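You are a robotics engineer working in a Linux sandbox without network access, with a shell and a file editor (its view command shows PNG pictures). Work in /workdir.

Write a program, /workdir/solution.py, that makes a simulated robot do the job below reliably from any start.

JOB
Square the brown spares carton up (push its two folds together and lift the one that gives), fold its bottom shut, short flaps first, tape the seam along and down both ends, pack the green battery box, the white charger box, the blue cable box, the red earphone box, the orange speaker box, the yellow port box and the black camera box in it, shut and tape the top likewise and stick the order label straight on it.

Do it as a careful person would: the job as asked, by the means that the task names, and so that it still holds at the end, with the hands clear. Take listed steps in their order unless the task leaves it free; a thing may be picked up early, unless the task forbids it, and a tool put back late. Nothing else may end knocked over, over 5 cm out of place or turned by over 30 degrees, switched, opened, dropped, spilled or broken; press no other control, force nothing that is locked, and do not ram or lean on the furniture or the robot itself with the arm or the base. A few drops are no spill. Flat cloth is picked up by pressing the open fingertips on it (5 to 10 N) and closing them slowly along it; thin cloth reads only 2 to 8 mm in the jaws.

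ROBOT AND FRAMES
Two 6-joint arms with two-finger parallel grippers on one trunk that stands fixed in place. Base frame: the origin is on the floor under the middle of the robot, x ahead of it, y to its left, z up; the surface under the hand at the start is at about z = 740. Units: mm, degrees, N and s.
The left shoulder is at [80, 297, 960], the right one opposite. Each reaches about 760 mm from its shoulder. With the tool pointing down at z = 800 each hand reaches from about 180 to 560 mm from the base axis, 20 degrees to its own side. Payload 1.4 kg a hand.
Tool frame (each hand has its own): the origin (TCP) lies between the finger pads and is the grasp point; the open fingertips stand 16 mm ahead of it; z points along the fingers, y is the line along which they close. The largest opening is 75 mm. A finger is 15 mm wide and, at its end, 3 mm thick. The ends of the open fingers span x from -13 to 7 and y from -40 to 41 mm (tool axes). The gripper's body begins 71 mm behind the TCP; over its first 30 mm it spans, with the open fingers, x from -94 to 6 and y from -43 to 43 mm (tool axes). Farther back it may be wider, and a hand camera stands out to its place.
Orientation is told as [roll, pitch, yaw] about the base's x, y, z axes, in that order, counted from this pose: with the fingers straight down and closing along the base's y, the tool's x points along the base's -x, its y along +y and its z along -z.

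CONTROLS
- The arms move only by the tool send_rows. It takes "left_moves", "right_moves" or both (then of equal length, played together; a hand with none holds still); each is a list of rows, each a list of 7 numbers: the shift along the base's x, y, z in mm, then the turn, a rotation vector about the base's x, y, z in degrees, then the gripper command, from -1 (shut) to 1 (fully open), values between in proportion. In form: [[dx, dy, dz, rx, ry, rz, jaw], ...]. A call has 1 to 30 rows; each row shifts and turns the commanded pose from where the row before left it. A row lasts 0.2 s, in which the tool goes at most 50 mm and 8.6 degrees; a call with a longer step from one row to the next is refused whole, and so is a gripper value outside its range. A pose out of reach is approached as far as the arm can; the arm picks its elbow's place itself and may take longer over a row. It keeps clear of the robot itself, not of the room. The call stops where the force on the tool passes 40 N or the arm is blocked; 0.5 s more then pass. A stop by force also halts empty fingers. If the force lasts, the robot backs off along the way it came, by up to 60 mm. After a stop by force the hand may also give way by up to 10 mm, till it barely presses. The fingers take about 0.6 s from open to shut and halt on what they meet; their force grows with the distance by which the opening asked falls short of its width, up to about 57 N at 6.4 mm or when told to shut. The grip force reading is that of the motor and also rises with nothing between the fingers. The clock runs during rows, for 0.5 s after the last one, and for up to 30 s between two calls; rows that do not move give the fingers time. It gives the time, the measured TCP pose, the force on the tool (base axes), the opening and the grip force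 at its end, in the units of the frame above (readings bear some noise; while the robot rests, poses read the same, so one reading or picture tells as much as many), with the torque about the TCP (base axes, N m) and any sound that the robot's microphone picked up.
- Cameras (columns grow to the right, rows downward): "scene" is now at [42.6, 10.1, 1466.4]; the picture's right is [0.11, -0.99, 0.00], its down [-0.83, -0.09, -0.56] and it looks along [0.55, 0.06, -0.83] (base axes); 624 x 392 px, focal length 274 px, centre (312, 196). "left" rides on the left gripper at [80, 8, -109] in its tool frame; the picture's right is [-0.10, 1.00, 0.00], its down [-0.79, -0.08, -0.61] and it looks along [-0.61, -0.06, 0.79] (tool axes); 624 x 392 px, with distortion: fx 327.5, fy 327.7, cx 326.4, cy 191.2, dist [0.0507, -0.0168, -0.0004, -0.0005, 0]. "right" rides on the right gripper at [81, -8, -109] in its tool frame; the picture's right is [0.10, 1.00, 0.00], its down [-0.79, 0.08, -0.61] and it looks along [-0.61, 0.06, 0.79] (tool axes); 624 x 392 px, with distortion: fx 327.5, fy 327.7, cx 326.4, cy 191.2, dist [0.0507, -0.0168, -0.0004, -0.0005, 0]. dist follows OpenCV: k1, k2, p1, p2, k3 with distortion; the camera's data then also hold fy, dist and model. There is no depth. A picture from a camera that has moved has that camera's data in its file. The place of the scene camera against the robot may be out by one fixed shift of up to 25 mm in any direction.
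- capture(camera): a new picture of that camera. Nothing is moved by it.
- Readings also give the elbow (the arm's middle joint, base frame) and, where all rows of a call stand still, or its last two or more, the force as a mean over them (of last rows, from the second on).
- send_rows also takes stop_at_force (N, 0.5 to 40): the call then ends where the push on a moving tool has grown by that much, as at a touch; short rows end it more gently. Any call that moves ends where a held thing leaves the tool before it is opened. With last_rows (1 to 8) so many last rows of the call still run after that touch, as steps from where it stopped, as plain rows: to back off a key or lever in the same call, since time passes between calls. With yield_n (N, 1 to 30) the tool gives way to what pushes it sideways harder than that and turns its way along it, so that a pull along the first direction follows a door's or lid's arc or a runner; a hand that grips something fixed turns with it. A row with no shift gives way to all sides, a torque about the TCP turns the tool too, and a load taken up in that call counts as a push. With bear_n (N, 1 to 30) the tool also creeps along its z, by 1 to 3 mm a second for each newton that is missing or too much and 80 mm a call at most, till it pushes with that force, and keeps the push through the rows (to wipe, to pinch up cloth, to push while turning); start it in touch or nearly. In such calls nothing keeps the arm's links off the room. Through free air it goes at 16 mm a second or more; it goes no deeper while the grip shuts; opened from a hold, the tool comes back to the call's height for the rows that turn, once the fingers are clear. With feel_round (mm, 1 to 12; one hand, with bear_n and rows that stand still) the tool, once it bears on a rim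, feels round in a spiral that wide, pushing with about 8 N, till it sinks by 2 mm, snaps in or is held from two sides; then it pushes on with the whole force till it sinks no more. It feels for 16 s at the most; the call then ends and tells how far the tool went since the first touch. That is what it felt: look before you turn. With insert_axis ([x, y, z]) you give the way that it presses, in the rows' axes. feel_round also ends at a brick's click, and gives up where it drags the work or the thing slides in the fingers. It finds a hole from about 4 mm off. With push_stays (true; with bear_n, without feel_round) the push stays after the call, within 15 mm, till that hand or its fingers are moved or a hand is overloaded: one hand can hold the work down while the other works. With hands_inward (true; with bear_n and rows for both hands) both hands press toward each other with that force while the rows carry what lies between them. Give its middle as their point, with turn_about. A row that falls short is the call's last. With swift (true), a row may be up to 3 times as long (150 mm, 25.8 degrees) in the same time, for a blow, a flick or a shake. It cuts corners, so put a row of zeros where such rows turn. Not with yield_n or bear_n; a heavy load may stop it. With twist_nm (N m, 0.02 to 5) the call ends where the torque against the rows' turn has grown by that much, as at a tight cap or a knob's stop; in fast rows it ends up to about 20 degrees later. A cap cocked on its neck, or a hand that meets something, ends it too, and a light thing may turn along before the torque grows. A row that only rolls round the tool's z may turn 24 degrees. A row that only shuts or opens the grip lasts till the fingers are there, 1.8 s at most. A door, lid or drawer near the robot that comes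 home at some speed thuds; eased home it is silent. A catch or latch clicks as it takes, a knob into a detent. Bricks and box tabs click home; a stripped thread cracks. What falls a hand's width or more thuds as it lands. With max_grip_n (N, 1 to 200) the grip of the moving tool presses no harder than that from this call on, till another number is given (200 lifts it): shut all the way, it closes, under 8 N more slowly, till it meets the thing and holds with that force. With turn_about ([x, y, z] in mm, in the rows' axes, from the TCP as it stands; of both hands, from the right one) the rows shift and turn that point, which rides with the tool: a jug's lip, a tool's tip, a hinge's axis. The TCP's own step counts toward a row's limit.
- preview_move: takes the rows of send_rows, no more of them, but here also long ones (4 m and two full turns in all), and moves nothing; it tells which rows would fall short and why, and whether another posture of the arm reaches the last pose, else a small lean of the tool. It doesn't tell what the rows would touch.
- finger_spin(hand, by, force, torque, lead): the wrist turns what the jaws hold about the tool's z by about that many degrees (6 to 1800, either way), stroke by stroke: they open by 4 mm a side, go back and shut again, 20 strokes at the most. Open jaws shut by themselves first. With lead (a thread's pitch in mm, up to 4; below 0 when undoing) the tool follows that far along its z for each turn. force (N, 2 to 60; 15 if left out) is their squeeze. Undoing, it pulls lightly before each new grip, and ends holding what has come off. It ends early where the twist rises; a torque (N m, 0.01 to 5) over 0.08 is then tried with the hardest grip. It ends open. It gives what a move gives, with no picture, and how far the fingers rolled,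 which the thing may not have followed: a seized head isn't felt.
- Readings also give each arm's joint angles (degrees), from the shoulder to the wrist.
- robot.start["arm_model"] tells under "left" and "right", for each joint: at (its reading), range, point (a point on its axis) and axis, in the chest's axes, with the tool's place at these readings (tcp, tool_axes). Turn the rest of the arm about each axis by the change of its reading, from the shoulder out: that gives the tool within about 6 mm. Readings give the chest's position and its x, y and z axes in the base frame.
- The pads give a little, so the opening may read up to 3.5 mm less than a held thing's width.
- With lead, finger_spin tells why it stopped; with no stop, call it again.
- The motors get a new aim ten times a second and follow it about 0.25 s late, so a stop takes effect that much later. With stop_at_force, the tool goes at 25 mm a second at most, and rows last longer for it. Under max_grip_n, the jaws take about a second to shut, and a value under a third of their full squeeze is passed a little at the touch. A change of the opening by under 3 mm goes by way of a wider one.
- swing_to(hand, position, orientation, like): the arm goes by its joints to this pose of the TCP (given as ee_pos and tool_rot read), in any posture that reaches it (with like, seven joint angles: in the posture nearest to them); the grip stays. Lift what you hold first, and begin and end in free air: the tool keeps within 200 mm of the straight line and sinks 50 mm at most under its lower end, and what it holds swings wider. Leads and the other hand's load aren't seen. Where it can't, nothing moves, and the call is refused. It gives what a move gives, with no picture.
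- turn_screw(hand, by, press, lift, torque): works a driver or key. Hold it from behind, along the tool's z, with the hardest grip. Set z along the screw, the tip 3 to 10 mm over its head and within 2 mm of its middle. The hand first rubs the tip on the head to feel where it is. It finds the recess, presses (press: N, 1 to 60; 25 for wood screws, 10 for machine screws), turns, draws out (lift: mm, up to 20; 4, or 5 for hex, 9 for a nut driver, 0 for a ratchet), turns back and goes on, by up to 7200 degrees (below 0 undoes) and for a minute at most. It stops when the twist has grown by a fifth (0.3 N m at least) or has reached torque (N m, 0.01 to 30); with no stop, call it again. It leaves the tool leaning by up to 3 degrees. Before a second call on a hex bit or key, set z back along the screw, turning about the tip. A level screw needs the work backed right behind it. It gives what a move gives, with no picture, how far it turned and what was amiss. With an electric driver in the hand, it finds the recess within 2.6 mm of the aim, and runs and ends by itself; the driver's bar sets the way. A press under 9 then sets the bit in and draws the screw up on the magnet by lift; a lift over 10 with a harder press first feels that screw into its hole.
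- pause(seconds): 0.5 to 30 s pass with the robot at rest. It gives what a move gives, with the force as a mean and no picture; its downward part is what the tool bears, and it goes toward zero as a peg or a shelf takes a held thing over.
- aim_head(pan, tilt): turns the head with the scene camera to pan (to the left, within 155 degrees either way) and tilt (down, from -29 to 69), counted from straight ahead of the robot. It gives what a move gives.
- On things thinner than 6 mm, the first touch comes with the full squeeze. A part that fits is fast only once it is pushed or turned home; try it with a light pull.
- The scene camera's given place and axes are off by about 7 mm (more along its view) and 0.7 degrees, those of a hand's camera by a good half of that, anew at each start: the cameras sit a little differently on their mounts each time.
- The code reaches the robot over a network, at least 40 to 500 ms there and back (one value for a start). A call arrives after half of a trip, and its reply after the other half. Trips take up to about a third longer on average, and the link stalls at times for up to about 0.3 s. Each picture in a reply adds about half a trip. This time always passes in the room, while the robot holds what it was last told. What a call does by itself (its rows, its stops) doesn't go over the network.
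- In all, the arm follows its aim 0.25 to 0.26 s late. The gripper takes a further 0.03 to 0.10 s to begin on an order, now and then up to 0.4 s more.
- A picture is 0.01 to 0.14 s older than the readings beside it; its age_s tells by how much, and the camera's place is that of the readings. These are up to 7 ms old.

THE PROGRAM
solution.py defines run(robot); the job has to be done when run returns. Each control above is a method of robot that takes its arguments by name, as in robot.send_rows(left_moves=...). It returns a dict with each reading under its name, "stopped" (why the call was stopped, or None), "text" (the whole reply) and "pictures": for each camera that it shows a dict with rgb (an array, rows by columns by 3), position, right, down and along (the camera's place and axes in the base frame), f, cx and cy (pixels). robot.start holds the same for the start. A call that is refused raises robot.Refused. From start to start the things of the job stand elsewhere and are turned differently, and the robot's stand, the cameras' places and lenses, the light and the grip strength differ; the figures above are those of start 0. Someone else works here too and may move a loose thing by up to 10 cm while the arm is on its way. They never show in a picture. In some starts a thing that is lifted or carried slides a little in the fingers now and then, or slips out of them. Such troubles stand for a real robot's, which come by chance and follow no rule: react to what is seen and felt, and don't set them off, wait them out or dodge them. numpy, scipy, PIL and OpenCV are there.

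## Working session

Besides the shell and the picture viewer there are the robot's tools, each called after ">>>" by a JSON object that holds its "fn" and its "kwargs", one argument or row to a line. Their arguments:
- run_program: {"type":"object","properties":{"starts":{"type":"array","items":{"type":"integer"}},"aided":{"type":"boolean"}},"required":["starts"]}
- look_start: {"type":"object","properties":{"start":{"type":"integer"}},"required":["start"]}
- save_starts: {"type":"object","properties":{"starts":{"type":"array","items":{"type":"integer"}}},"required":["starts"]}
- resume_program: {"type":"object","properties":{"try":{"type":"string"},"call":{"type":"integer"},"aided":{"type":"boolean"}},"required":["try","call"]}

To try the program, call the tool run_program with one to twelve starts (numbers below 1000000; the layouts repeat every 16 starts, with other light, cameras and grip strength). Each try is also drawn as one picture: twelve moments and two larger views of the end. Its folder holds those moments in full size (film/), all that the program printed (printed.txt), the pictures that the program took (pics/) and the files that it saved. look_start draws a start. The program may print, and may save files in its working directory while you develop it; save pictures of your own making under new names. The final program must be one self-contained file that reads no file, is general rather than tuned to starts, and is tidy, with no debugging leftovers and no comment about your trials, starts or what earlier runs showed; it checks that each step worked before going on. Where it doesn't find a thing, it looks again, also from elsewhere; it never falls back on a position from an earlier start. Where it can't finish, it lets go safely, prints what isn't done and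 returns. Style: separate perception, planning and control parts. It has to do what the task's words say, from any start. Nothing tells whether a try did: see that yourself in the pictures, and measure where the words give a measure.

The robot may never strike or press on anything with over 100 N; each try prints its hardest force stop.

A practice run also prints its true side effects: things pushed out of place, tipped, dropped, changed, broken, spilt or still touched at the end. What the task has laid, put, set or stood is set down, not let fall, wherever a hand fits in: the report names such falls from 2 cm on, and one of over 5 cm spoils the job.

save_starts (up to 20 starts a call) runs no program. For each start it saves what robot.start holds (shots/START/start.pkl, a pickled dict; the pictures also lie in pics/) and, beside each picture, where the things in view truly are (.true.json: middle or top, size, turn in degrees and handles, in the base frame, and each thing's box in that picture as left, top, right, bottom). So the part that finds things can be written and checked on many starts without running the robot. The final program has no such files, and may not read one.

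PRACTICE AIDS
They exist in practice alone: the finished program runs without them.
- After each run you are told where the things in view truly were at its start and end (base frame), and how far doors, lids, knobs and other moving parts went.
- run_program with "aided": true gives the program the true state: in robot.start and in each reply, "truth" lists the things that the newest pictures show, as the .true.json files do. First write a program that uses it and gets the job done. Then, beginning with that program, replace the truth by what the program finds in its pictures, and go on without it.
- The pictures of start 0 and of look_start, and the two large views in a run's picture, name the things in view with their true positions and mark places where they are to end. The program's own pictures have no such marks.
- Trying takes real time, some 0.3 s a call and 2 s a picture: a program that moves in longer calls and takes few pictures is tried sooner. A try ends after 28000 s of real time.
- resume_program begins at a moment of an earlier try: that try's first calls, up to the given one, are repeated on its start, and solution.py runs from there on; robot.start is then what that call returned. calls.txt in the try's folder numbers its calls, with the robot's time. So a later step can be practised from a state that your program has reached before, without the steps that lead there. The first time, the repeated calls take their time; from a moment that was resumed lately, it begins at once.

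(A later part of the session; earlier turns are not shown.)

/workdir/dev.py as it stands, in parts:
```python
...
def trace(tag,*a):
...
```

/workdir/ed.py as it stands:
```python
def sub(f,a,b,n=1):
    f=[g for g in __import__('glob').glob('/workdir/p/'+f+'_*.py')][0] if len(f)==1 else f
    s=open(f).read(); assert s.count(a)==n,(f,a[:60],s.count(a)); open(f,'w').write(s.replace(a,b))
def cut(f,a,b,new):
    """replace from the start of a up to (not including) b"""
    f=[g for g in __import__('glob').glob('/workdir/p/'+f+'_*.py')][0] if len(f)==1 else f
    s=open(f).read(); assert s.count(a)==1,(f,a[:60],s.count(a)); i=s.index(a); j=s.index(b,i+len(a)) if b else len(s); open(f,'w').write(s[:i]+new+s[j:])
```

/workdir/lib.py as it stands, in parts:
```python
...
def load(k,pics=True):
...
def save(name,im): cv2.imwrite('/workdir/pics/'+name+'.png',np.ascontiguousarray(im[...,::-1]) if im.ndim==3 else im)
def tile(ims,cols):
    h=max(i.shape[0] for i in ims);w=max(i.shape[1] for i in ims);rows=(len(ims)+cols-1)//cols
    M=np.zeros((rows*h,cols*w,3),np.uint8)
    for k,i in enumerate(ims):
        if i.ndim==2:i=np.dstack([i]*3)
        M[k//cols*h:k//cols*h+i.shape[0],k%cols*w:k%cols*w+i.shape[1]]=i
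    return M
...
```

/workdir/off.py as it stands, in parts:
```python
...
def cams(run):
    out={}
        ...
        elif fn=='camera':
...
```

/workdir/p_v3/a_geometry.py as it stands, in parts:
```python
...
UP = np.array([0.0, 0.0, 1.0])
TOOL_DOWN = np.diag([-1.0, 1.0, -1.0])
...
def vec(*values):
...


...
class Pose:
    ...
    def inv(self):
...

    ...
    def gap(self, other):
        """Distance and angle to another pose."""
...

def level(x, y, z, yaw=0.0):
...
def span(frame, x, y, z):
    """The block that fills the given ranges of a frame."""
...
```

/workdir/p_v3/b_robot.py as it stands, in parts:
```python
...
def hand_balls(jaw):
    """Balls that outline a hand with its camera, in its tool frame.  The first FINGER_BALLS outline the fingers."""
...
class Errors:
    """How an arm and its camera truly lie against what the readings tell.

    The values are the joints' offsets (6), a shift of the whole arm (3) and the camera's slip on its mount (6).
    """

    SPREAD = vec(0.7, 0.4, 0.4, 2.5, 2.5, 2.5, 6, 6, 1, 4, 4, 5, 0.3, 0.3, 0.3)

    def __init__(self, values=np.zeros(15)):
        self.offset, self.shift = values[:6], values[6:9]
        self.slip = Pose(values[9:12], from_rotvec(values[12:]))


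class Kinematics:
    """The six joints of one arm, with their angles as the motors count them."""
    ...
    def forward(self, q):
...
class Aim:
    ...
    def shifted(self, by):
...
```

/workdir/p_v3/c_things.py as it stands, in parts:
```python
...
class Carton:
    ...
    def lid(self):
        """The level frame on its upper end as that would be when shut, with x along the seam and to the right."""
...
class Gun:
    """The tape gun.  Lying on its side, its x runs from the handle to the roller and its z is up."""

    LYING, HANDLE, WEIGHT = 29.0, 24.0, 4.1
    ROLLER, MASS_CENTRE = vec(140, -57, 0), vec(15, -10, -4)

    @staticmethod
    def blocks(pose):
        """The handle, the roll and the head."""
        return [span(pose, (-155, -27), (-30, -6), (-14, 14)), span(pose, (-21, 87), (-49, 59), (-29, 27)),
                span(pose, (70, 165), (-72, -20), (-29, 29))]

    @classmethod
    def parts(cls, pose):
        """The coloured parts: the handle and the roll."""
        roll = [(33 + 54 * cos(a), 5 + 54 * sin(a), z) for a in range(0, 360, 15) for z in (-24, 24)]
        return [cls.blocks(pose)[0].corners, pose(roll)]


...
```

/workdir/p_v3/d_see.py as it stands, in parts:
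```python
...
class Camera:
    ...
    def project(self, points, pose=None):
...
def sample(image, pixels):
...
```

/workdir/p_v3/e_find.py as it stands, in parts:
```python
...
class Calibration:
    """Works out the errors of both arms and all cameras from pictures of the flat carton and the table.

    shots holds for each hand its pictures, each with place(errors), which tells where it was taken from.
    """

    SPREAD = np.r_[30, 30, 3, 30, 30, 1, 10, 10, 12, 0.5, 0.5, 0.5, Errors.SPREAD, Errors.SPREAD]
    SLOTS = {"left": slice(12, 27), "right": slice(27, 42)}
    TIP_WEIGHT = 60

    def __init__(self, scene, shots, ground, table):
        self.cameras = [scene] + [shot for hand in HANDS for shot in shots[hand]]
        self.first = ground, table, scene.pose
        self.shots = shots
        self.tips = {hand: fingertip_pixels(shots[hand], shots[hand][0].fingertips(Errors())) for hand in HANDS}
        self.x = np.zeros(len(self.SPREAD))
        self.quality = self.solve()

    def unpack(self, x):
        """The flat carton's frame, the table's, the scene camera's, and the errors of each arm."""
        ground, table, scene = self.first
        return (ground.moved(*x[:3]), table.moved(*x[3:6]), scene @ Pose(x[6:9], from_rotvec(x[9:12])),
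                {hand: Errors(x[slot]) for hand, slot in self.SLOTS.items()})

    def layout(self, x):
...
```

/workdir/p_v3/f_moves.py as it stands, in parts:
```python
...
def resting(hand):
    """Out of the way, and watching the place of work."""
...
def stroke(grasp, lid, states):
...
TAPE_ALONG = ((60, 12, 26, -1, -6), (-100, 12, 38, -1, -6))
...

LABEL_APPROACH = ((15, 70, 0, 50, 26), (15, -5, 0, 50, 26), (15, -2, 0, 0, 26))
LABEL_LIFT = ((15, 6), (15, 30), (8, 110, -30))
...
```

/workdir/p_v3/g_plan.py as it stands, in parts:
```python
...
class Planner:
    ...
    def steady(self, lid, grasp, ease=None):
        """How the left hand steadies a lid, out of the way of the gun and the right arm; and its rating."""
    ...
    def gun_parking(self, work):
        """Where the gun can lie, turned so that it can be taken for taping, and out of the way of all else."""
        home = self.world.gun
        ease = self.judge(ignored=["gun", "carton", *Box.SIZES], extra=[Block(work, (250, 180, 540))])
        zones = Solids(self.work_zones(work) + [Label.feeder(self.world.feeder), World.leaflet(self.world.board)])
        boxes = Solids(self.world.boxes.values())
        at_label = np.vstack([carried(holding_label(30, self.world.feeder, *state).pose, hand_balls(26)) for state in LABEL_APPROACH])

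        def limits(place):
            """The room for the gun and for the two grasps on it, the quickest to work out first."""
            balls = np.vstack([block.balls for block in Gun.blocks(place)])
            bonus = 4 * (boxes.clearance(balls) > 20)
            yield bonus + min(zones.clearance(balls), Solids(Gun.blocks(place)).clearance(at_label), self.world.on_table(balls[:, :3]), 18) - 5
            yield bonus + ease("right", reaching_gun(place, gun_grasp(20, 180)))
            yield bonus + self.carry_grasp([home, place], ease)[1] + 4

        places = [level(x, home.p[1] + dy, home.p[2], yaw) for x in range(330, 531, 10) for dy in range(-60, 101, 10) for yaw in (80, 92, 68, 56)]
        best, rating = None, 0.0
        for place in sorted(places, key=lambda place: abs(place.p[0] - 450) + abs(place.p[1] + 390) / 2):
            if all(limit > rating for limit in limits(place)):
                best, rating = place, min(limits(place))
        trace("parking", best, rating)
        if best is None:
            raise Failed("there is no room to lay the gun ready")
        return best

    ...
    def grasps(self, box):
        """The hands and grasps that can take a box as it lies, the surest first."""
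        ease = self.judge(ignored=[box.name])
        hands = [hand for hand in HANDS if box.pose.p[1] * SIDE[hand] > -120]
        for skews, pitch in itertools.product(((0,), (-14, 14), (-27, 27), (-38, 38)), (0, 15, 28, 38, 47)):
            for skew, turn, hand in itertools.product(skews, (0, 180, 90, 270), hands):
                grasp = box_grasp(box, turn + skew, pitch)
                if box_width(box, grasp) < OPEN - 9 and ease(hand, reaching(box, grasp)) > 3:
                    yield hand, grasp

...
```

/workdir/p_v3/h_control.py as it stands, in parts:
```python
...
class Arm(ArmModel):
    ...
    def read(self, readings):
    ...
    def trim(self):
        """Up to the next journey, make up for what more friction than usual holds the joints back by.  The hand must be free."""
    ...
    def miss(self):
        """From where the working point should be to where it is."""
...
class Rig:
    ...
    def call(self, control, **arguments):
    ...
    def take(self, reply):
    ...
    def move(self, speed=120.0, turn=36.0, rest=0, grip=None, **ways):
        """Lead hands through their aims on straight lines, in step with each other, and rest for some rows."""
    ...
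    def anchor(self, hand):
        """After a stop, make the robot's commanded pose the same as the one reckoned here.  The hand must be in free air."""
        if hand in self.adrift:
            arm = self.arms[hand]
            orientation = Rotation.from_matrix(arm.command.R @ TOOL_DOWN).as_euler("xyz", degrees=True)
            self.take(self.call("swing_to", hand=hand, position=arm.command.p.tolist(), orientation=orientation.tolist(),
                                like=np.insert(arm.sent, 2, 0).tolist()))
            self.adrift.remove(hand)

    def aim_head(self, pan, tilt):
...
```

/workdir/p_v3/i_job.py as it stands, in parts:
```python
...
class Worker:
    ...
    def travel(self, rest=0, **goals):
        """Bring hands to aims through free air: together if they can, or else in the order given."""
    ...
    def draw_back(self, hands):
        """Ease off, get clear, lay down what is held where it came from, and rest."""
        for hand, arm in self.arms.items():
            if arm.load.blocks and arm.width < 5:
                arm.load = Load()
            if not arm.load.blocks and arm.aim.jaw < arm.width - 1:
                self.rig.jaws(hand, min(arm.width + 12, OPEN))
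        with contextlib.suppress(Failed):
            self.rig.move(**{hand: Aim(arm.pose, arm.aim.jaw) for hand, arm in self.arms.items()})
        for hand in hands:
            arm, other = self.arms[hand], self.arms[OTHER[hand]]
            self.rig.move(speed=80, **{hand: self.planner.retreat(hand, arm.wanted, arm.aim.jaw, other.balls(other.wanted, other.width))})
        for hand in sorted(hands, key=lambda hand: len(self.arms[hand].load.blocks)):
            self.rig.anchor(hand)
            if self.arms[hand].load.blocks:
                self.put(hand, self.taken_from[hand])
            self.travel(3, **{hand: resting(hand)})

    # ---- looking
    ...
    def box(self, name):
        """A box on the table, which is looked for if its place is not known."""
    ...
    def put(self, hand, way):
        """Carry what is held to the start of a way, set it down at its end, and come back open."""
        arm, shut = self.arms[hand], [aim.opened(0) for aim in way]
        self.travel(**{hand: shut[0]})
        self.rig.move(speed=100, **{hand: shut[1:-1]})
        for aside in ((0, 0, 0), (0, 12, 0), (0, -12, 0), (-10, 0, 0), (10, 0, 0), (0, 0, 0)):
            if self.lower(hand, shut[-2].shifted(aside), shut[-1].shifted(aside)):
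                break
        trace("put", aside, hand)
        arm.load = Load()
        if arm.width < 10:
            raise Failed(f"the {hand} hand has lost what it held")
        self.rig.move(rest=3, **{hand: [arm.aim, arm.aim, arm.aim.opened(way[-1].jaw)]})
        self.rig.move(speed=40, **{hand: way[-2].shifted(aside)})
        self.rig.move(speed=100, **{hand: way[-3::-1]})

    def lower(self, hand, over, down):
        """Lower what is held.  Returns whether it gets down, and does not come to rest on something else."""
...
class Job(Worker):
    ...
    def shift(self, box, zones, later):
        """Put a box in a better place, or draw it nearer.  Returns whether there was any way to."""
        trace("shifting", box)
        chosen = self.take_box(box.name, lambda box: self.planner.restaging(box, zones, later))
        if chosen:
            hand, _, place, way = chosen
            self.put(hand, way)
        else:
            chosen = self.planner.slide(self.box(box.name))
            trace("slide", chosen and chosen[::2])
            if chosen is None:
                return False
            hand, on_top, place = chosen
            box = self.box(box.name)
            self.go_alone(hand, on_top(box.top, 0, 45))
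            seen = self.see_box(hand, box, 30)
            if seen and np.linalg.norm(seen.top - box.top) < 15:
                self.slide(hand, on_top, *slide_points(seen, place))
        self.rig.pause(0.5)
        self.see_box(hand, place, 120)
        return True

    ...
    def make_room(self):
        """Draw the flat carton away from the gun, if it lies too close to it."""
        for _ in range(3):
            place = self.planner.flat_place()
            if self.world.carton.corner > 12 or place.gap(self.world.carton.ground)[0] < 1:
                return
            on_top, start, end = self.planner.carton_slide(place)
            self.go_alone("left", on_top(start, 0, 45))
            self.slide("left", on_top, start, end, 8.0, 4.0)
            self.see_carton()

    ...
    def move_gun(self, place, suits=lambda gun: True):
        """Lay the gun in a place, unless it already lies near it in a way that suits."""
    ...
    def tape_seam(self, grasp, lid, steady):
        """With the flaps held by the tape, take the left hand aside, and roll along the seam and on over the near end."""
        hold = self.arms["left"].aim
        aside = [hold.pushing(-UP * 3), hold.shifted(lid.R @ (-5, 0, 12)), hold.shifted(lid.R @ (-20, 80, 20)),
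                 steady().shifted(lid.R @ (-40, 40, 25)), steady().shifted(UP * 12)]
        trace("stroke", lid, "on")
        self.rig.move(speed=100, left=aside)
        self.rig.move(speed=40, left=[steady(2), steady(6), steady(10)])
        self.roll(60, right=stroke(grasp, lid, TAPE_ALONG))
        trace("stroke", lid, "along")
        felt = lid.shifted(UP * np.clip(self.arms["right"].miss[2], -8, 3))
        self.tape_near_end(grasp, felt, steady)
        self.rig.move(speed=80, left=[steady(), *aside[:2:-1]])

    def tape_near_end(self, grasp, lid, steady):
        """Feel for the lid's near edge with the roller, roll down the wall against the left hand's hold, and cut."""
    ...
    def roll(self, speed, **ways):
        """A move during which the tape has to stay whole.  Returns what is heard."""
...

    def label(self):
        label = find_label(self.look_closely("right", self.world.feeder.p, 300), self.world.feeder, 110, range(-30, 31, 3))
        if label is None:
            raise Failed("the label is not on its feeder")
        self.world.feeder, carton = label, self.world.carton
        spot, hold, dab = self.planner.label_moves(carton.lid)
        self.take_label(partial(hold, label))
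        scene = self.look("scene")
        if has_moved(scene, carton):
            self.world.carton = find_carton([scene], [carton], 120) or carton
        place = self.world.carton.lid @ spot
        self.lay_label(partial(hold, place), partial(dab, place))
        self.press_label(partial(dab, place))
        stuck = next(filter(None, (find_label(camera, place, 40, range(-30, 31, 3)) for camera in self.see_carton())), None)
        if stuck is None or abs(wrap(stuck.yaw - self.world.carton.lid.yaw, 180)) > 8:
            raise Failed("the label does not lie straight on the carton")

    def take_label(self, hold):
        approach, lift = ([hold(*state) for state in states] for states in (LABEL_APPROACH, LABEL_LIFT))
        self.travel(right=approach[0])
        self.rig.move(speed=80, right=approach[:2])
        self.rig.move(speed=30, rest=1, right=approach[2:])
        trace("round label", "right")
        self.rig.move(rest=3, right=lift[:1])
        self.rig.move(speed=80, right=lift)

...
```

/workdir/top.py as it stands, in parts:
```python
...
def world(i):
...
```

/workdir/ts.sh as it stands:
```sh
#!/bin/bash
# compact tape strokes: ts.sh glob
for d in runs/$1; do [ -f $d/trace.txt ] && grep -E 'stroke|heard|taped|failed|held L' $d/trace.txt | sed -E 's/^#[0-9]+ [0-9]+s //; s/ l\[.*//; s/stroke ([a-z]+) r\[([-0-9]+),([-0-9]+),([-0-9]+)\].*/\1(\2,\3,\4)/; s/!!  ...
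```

View /workdir/pics/o.png

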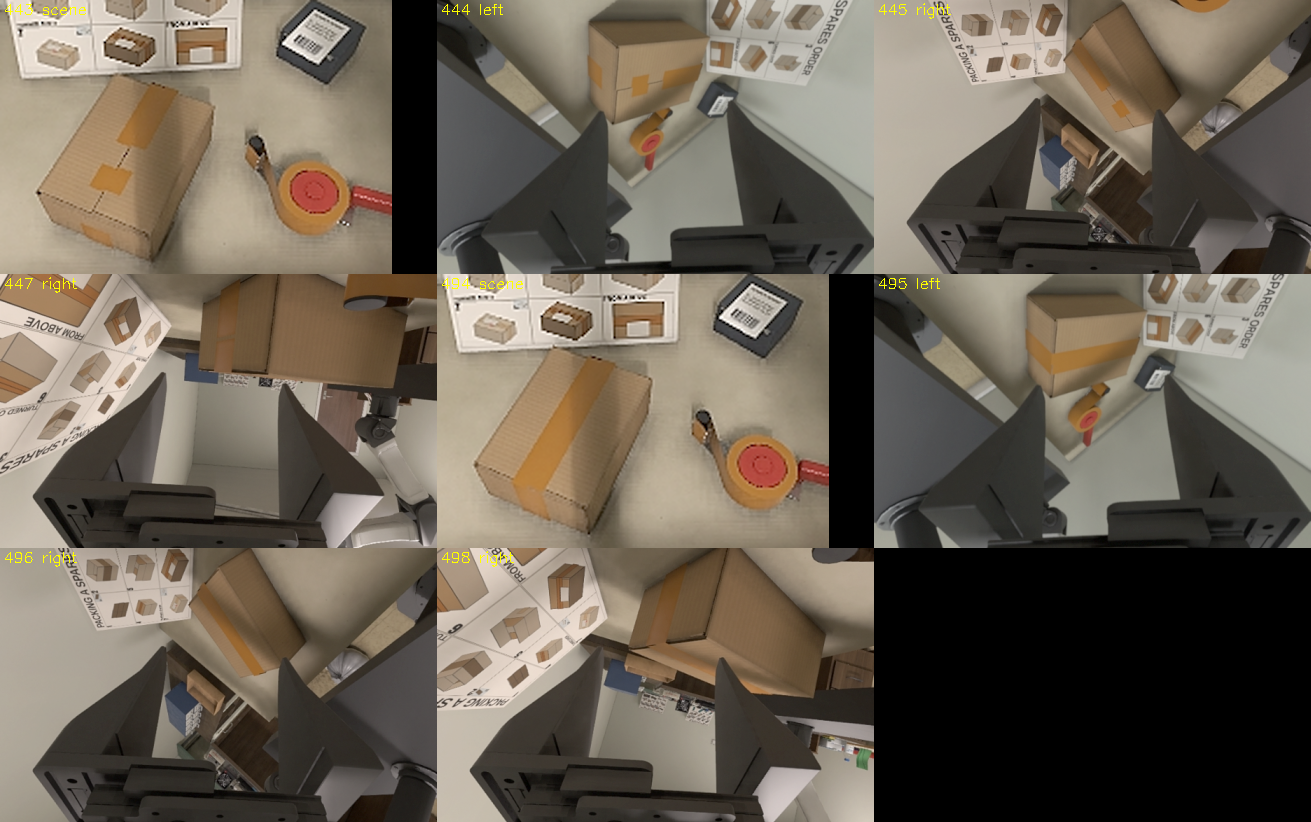

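```bash
cd /workdir && cat > w36.py <<'EOF'
from off import *
from lib import save,tile
ims=[]
for run,n,g in (('072_73',138,(500,-447,6)),('072_73',375,(450,-359,81)),('072_72',405,(335,-293,69)),('072_72',494,(340,-293,69)),('072_78',162,(405,-354,6)),('072_78',32,(405,-354,6))):
    c=cams(run)[n]; G=level(g[0],g[1],742,g[2]); X,Y=np.meshgrid(np.arange(-170,180,.6),np.arange(100,-110,-.6))
    im=sample(c.rgb,c.project(G(np.dstack([X,Y,0*X])))); im=np.ascontiguousarray((255*(im/255)**.7).astype(np.uint8))
    for x in range(-150,180,50):
        for y in range(-100,101,50): cv2.circle(im,(int((x+170)/.6),int((100-y)/.6)),2+2*(x==0 and y==0),(0,255,255),-1)
    ims.append(im)
save('o',tile(ims,2))
EOF
OMP_NUM_THREADS=1 timeout 300 python3 w36.py
```

```text
(no output)
```

View /workdir/pics/o.png

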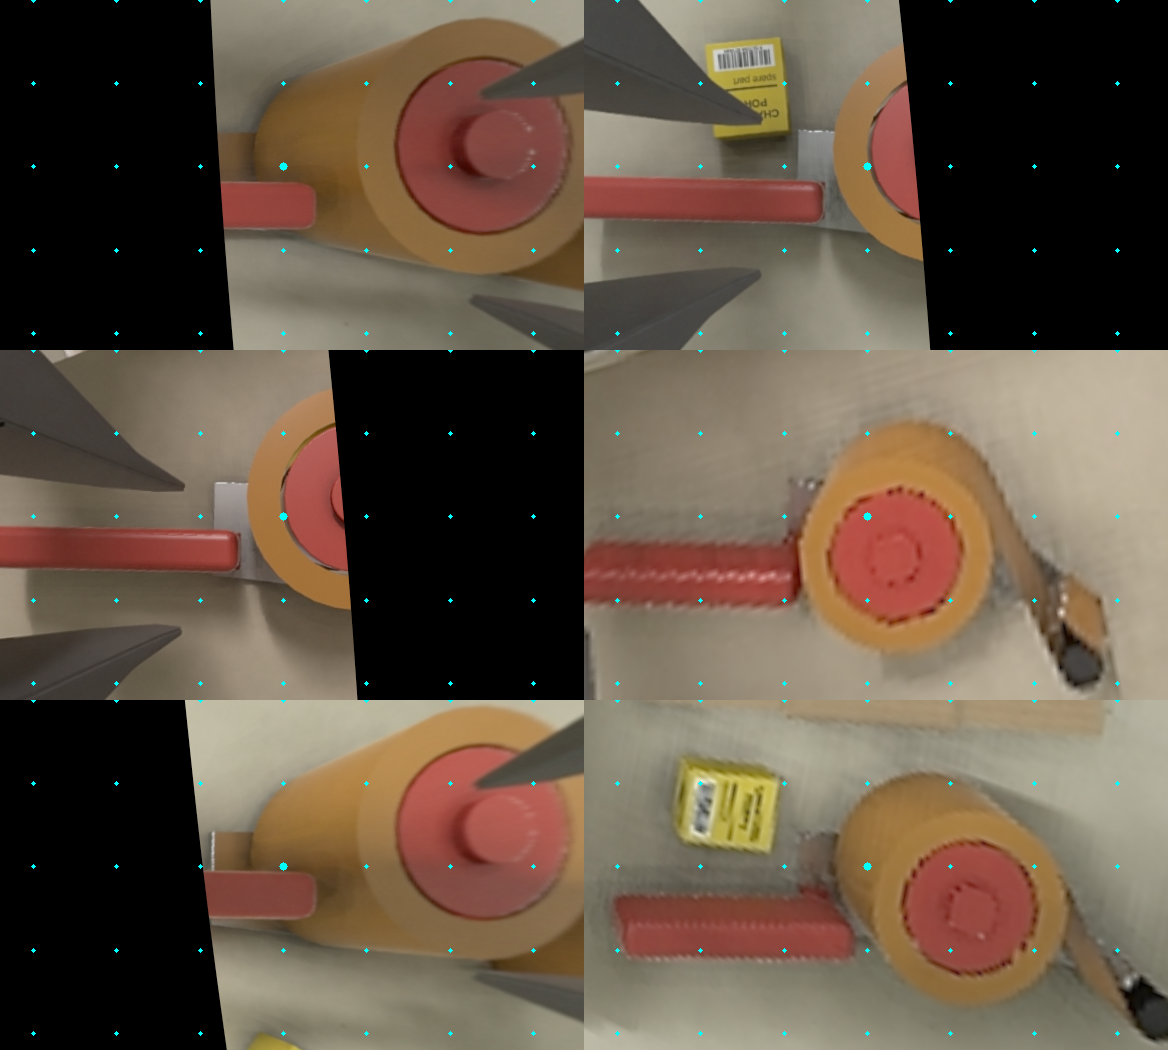

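```bash
cd /workdir && cat > e1.py <<'EOF'
from ed import *
sub('c', '''"""The handle, the roll and the head."""''', '''"""The handle, the roll, the head and the plate under them."""''')
sub('c', "span(pose, (70, 165), (-72, -20), (-29, 29))]", "span(pose, (70, 165), (-72, -20), (-29, 29)), span(pose, (-43, -21), (-36, 22), (-29, -25))]")
# gauge
sub('b', "SPREAD = vec(0.7, 0.4, 0.4, 2.5, 2.5, 2.5, 6, 6, 1,", "SPREAD = vec(0.7, 0.4, 0.4, 2.5, 2.5, 2.5, 2.5, 2.5, 1,")
sub('e', '''                {hand: Errors(x[slot]) for hand, slot in self.SLOTS.items()})
''', '''                {hand: self.arm_errors(hand, x[slot]) for hand, slot in self.SLOTS.items()})

    def arm_errors(self, hand, values):
        """The shift is counted from the one with which, in a middle posture, the hand lies where it is read."""
        errors = Errors(values)
        kin = Kinematics(hand)
        errors.shift = errors.shift + (kin.forward(self.MIDDLE).p - kin.forward(self.MIDDLE + errors.offset).p) * (1, 1, 0)
        return errors
''')
sub('e', "    TIP_WEIGHT = 60\n", "    MIDDLE, TIP_WEIGHT = vec(5, 10, 95, 75, 90, 5), 60\n")
# near boxes
sub('g', "(0, 15, 28, 38, 47)):", "(0, 15, 28, 38, 47, -15)):")
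sub('i', '''            if seen and np.linalg.norm(seen.top - box.top) < 15:''', '''            if seen and np.linalg.norm(seen.top - box.top) < 25:''')
# gun
sub('i', '''        for _ in range(3):
            far, turn = self.world.gun.gap(place)
            if far < (20 if suits(self.world.gun) else 8) and turn < 8:''', '''        for done in range(3):
            far, turn = self.world.gun.gap(place)
            if far < (20 if done > 1 or suits(self.world.gun) else 8) and turn < 8:''')
# put
sub('i', '''            if self.lower(hand, shut[-2].shifted(aside), shut[-1].shifted(aside)):
                break
''', '''            if self.lower(hand, shut[-2].shifted(aside), shut[-1].shifted(aside)):
                break
        else:
            self.rig.move(speed=40, **{hand: arm.aim.shifted(UP * (arm.miss[2] - 4))})
''')
# anchoring
sub('h', '''        """After a stop, make the robot's commanded pose the same as the one reckoned here.  The hand must be in free air."""
        if hand in self.adrift:
            arm = self.arms[hand]
            orientation = Rotation.from_matrix(arm.command.R @ TOOL_DOWN).as_euler("xyz", degrees=True)
            self.take(self.call("swing_to", hand=hand, position=arm.command.p.tolist(), orientation=orientation.tolist(),
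                                like=np.insert(arm.sent, 2, 0).tolist()))
            self.adrift.remove(hand)
''', '''        """Make the robot's commanded pose the same as the one reckoned here.  The hand must be in free air."""
        arm = self.arms[hand]
        orientation = Rotation.from_matrix(arm.command.R @ TOOL_DOWN).as_euler("xyz", degrees=True)
        self.take(self.call("swing_to", hand=hand, position=arm.command.p.tolist(), orientation=orientation.tolist(),
                            like=np.insert(arm.sent, 2, 0).tolist()))
        self.adrift.discard(hand)
''')
sub('i', '''            self.rig.anchor(hand)
            if self.arms[hand].load.blocks:
                self.put(hand, self.taken_from[hand])
            self.travel(3, **{hand: resting(hand)})
''', '''            if hand in self.rig.adrift:
                self.rig.anchor(hand)
            if self.arms[hand].load.blocks:
                self.put(hand, self.taken_from[hand])
            self.travel(3, **{hand: resting(hand)})
            self.rig.anchor(hand)
''')
# tape pressure along the seam
sub('i', '''        self.roll(60, right=stroke(grasp, lid, TAPE_ALONG))
        trace("stroke", lid, "along")
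        felt = lid.shifted(UP * np.clip(self.arms["right"].miss[2], -8, 3))
        self.tape_near_end(grasp, felt, steady)
        self.rig.move(speed=80, left=[steady(), *aside[:2:-1]])
''', '''        self.roll(60, right=stroke(grasp, self.as_felt(lid), TAPE_ALONG))
        trace("stroke", lid, "along")
        self.tape_near_end(grasp, self.as_felt(lid), steady)
        self.rig.move(speed=80, left=[steady(), *aside[:2:-1]])

    def as_felt(self, lid):
        """A lid at the height at which the gun's roller rests on it."""
        return lid.shifted(UP * np.clip(lid.inv()(self.arms["right"].point)[2] - Gun.ROLLER_RADIUS, -8, 3))
''')
sub('c', "LYING, HANDLE, WEIGHT = 29.0, 24.0, 4.1", "LYING, HANDLE, ROLLER_RADIUS, WEIGHT = 29.0, 24.0, 12.0, 4.1")
# label
sub('f', "LABEL_APPROACH = ((15, 70, 0, 50, 26), (15, -5, 0, 50, 26), (15, -2, 0, 0, 26))", "LABEL_APPROACH = ((15, 70, 0, 50, 30), (15, -3, 0, 50, 30), (15, -1, 0, 26, 30), (15, 0, 0, 0, 30))")
sub('g', "hand_balls(26)", "hand_balls(30)")
sub('i', '''        self.rig.move(speed=30, rest=1, right=approach[2:])
''', '''        self.rig.move(speed=30, rest=2, right=approach[2])
        self.arms["right"].trim()
        self.rig.move(speed=30, rest=1, right=approach[2:])
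''')
sub('i', '''    def label(self):
''', '''    def label(self):
        self.move_gun(self.gun_parking)
''')
EOF
PYTHONPATH=. python3 e1.py && ./ts.sh '072_*' 2>/dev/null | head -30; grep -h "stroke along" runs/072*/trace.txt | cut -c1-70 | head -30
```

```text
072_72 stuck(139,1,-56) r r up(129,0,9) r (112,5,15) r on(82,2,15) r, r, r along(-103,6,15) r out(-147,2,-13) r, r down(-140,4,-53) snap taped (1.00 1.00 1.00) 
072_72 stuck(142,0,-50) r up(130,0,8) (116,3,8) r on(76,-2,6) r, snap, r failed the tape has torn snap taped (0.82 0.00 1.00) 
072_72 r stuck(145,1,-50) r r up(131,1,8) (118,2,8) r on(78,-2,7) r, r, r along(-108,4,7) out(-146,2,-16) r down(-131,2,-38) r snap taped (1.00 1.00 1.00) FAIL the gun does not come to  FAIL the gun does not come to  FAIL the gun does not come to  
072_73 r stuck(134,-3,-50) r r up(126,-11,12) r (101,-9,9) r on(72,-13,8) r, r, r along(-108,-5,8) out(-147,-4,-8) r, r down(-138,-3,-47) snap taped (1.00 1.00 1.00) 
072_73 failed the gun has moved taped (0.57 0.30 0.00) 
072_73 r stuck(138,-4,-42) r r up(125,-9,14) r (104,-10,8) r on(71,-13,9) r, r, r along(-110,-7,8) out(-147,-4,-8) r down(-134,-5,-32) snap taped (1.00 1.00 1.00) FAIL the label does not lie st 
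072_74 stuck(139,-3,-55) r r up(129,-1,10) r (113,2,11) r on(80,-5,11) r, r, r, r along(-104,1,12) out(-146,-2,-16) r, r down(-135,-3,-53) snap taped (1.00 1.00 1.00) FAIL the left hand has missed  
072_74 r stuck(141,-4,-47) r r up(131,-5,11) r (114,-3,11) r on(81,-8,10) r r, r, r along(-105,0,11) out(-142,-3,-13) r down(-134,-2,-41) r snap taped (1.00 1.00 1.00) 
072_75 stuck(141,0,-54) r r up(130,-7,7) r (115,0,12) r on(80,-3,11) r, r, r, r along(-106,4,12) out(-145,-2,-15) r, r down(-135,-2,-56) snap taped (1.00 1.00 1.00) FAIL the red box cannot be tak FAIL the red box cannot be tak FAIL the red box cannot be tak failed a box is not to be seen 
072_76 stuck(137,2,-56) r r up(128,-3,7) r (111,3,14) r on(83,1,14) r, r, r, r along(-105,7,13) out(-148,4,-14) r, r down(-139,6,-51) snap taped (1.00 1.00 1.00) FAIL the left hand has missed  
072_76 r stuck(140,2,-47) r r up(129,-3,9) (105,-2,7) r on(74,-4,7) r, r, r along(-107,3,8) out(-145,2,-14) r down(-133,3,-38) r snap thud | stopped in row 30 (right hand): the held thing left the tool; the commanded pose is now the measured one FAIL stopped in row 30 (right  taped (1.00 1.00 1.00) FAIL the label cannot be broug FAIL the label cannot be broug FAIL the label cannot be broug FAIL the label cannot be broug FAIL stopped in row 3 (right h 
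072_77 stuck(135,-1,-55) r r up(126,-5,8) r (109,1,13) r on(79,-4,12) r, r, r, r along(-109,2,12) out(-146,-4,-15) r, r down(-140,-2,-54) snap taped (1.00 1.00 1.00) 
072_77 r stuck(139,-2,-45) r r up(125,-11,6) r (108,-6,10) dry(77,-9,10) r on(74,-9,9) r, r, r along(-109,-1,10) out(-146,-4,-13) r down(-137,-5,-42) r snap taped (1.00 1.00 1.00) FAIL stopped in row 3 (right h 
072_78 stuck(140,1,-52) r r up(125,-2,9) r (111,0,11) r on(76,-2,11) r, r, r along(-111,4,10) out(-150,-1,-16) r, r down(-138,2,-53) snap taped (1.00 1.00 1.00) 
072_78 r stuck(140,0,-46) r r up(123,-8,7) (113,-4,8) r on(71,-6,8) r, r, r along(-111,1,9) out(-149,-1,-15) r down(-133,-5,-40) r snap taped (1.00 1.00 1.00) 
072_79 stuck(139,-1,-55) r r up(125,-1,8) r (115,1,14) r on(81,-1,13) r, r, r, r along(-108,6,12) out(-147,0,-16) r, r down(-138,1,-55) snap taped (1.00 1.00 1.00) 
072_79 failed the gun has moved taped (0.75 0.55 0.00) 
072_79 r stuck(143,1,-45) r r up(122,-5,6) r (112,-2,8) r on(74,-6,8) r, r, r along(-111,2,7) out(-146,-1,-15) r down(-133,-1,-40) snap taped (1.00 1.00 1.00) FAIL stopped in row 5 (right h 
072_80 stuck(141,2,-53) r r up(129,1,11) r (111,0,13) r on(77,-3,12) r, r, r along(-112,9,13) out(-148,1,-13) r, r down(-136,2,-50) snap taped (1.00 1.00 1.00) 
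072_80 r stuck(142,2,-46) r r up(131,0,11) r (113,1,10) r on(75,-4,10) r, r, r along(-112,7,11) out(-147,2,-14) r down(-135,2,-42) r snap taped (1.00 1.00 1.00) 
072_81 stuck(138,-1,-56) r r up(128,-4,8) r (109,0,12) r on(79,-2,12) r, r, r, r along(-110,5,12) out(-146,-4,-17) r, r down(-136,-3,-58) snap taped (1.00 1.00 1.00) 
072_81 r, snap, r stuck(140,-1,-49) r r up(129,-5,9) r (113,1,13) r on(82,-4,12) r, r, r, r along(-107,5,13) out(-145,-4,-18) r, r down(-138,-3,-49) snap taped (1.00 1.00 1.00) 
072_82 stuck(139,1,-57) r r up(127,-2,6) r (113,3,10) r on(77,-3,10) r r, r, r along(-106,4,10) out(-148,0,-15) r, r down(-136,2,-50) snap taped (1.00 1.00 1.00) 
072_82 r stuck(140,-1,-48) r r up(127,-2,8) r (109,-1,10) r on(76,-4,9) r, r, r along(-109,1,10) out(-148,0,-15) r down(-136,1,-38) r snap taped (1.00 1.00 1.00) 
072_83 stuck(134,-1,-56) r r up(127,-5,9) r (107,-2,10) r on(76,-4,10) r, r, r, r along(-108,5,9) out(-149,1,-16) r, r down(-139,2,-51) snap taped (1.00 1.00 1.00) FAIL the left hand has missed  
072_83 r stuck(138,-1,-49) r r up(128,-6,9) r (110,-3,8) r on(76,-4,7) r, r, r, r along(-110,2,7) out(-145,0,-18) r down(-137,4,-42) r snap taped (1.00 1.00 1.00) 
#189 394s stroke along r[-103,6,15] F[-0.8 -0.2 -6.4] l[8,58,5] F[  0.
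#476 1010s stroke along r[-108,4,7] F[-0.6 -0.3 -5.8] l[8,61,4] F[  0.
#396 729s stroke along r[-108,-5,8] F[ 1.1  2.8 -7.7] l[11,60,6] F[  0
#692 1343s stroke along r[-110,-7,8] F[ 1.8  3.7 -8.5] l[8,60,4] F[ 0.
#184 410s stroke along r[-104,1,12] F[-0.8 -0.1 -5.7] l[12,57,5] F[  0
#475 1039s stroke along r[-105,0,11] F[-0.9 -0.1 -5.1] l[11,59,4] F[ 0
#159 359s stroke along r[-106,4,12] F[-0.9 -0.6 -5.4] l[10,58,5] F[  0
#178 401s stroke along r[-105,7,13] F[-1.3 -1.1 -5. ] l[9,59,4] F[  0.
#471 1024s stroke along r[-107,3,8] F[-1.9 -2.  -3.1] l[10,57,2] F[-0.
#163 388s stroke along r[-109,2,12] F[ 0.7  1.7 -7.6] l[10,57,4] F[-0.
#386 913s stroke along r[-109,-1,10] F[ 1.1  2.3 -8.2] l[6,58,2] F[-0.
#216 436s stroke along r[-111,4,10] F[ 1.   1.7 -8. ] l[7,60,4] F[ 0.3
#451 935s stroke along r[-111,1,9] F[ 1.2  2.1 -8.5] l[6,61,3] F[ -0. 
#157 361s stroke along r[-108,6,12] F[-0.7 -0.4 -5.7] l[10,58,5] F[-0.
#431 942s stroke along r[-111,2,7] F[-0.7 -0.3 -4.6] l[10,60,3] F[  0.
#181 387s stroke along r[-112,9,13] F[ 0.4  0.9 -7.2] l[8,61,5] F[ 0.2
#443 946s stroke along r[-112,7,11] F[-0.4 -0.3 -5.6] l[9,61,4] F[ 0.6
#161 405s stroke along r[-110,5,12] F[-0.   0.4 -6.5] l[3,59,6] F[ 0.4
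#462 1116s stroke along r[-107,5,13] F[-0.6 -0.3 -6.2] l[12,60,6] F[-0
#153 331s stroke along r[-106,4,10] F[-0.6 -0.2 -6. ] l[10,59,5] F[ 0.
#430 898s stroke along r[-109,1,10] F[ 0.4  1.4 -7.2] l[10,62,3] F[  0
#178 391s stroke along r[-108,5,9] F[-0.6 -0.4 -5.7] l[6,59,3] F[ 0.7 
#503 1092s stroke along r[-110,2,7] F[-0.7 -0.6 -4.9] l[7,61,3] F[  0.
```

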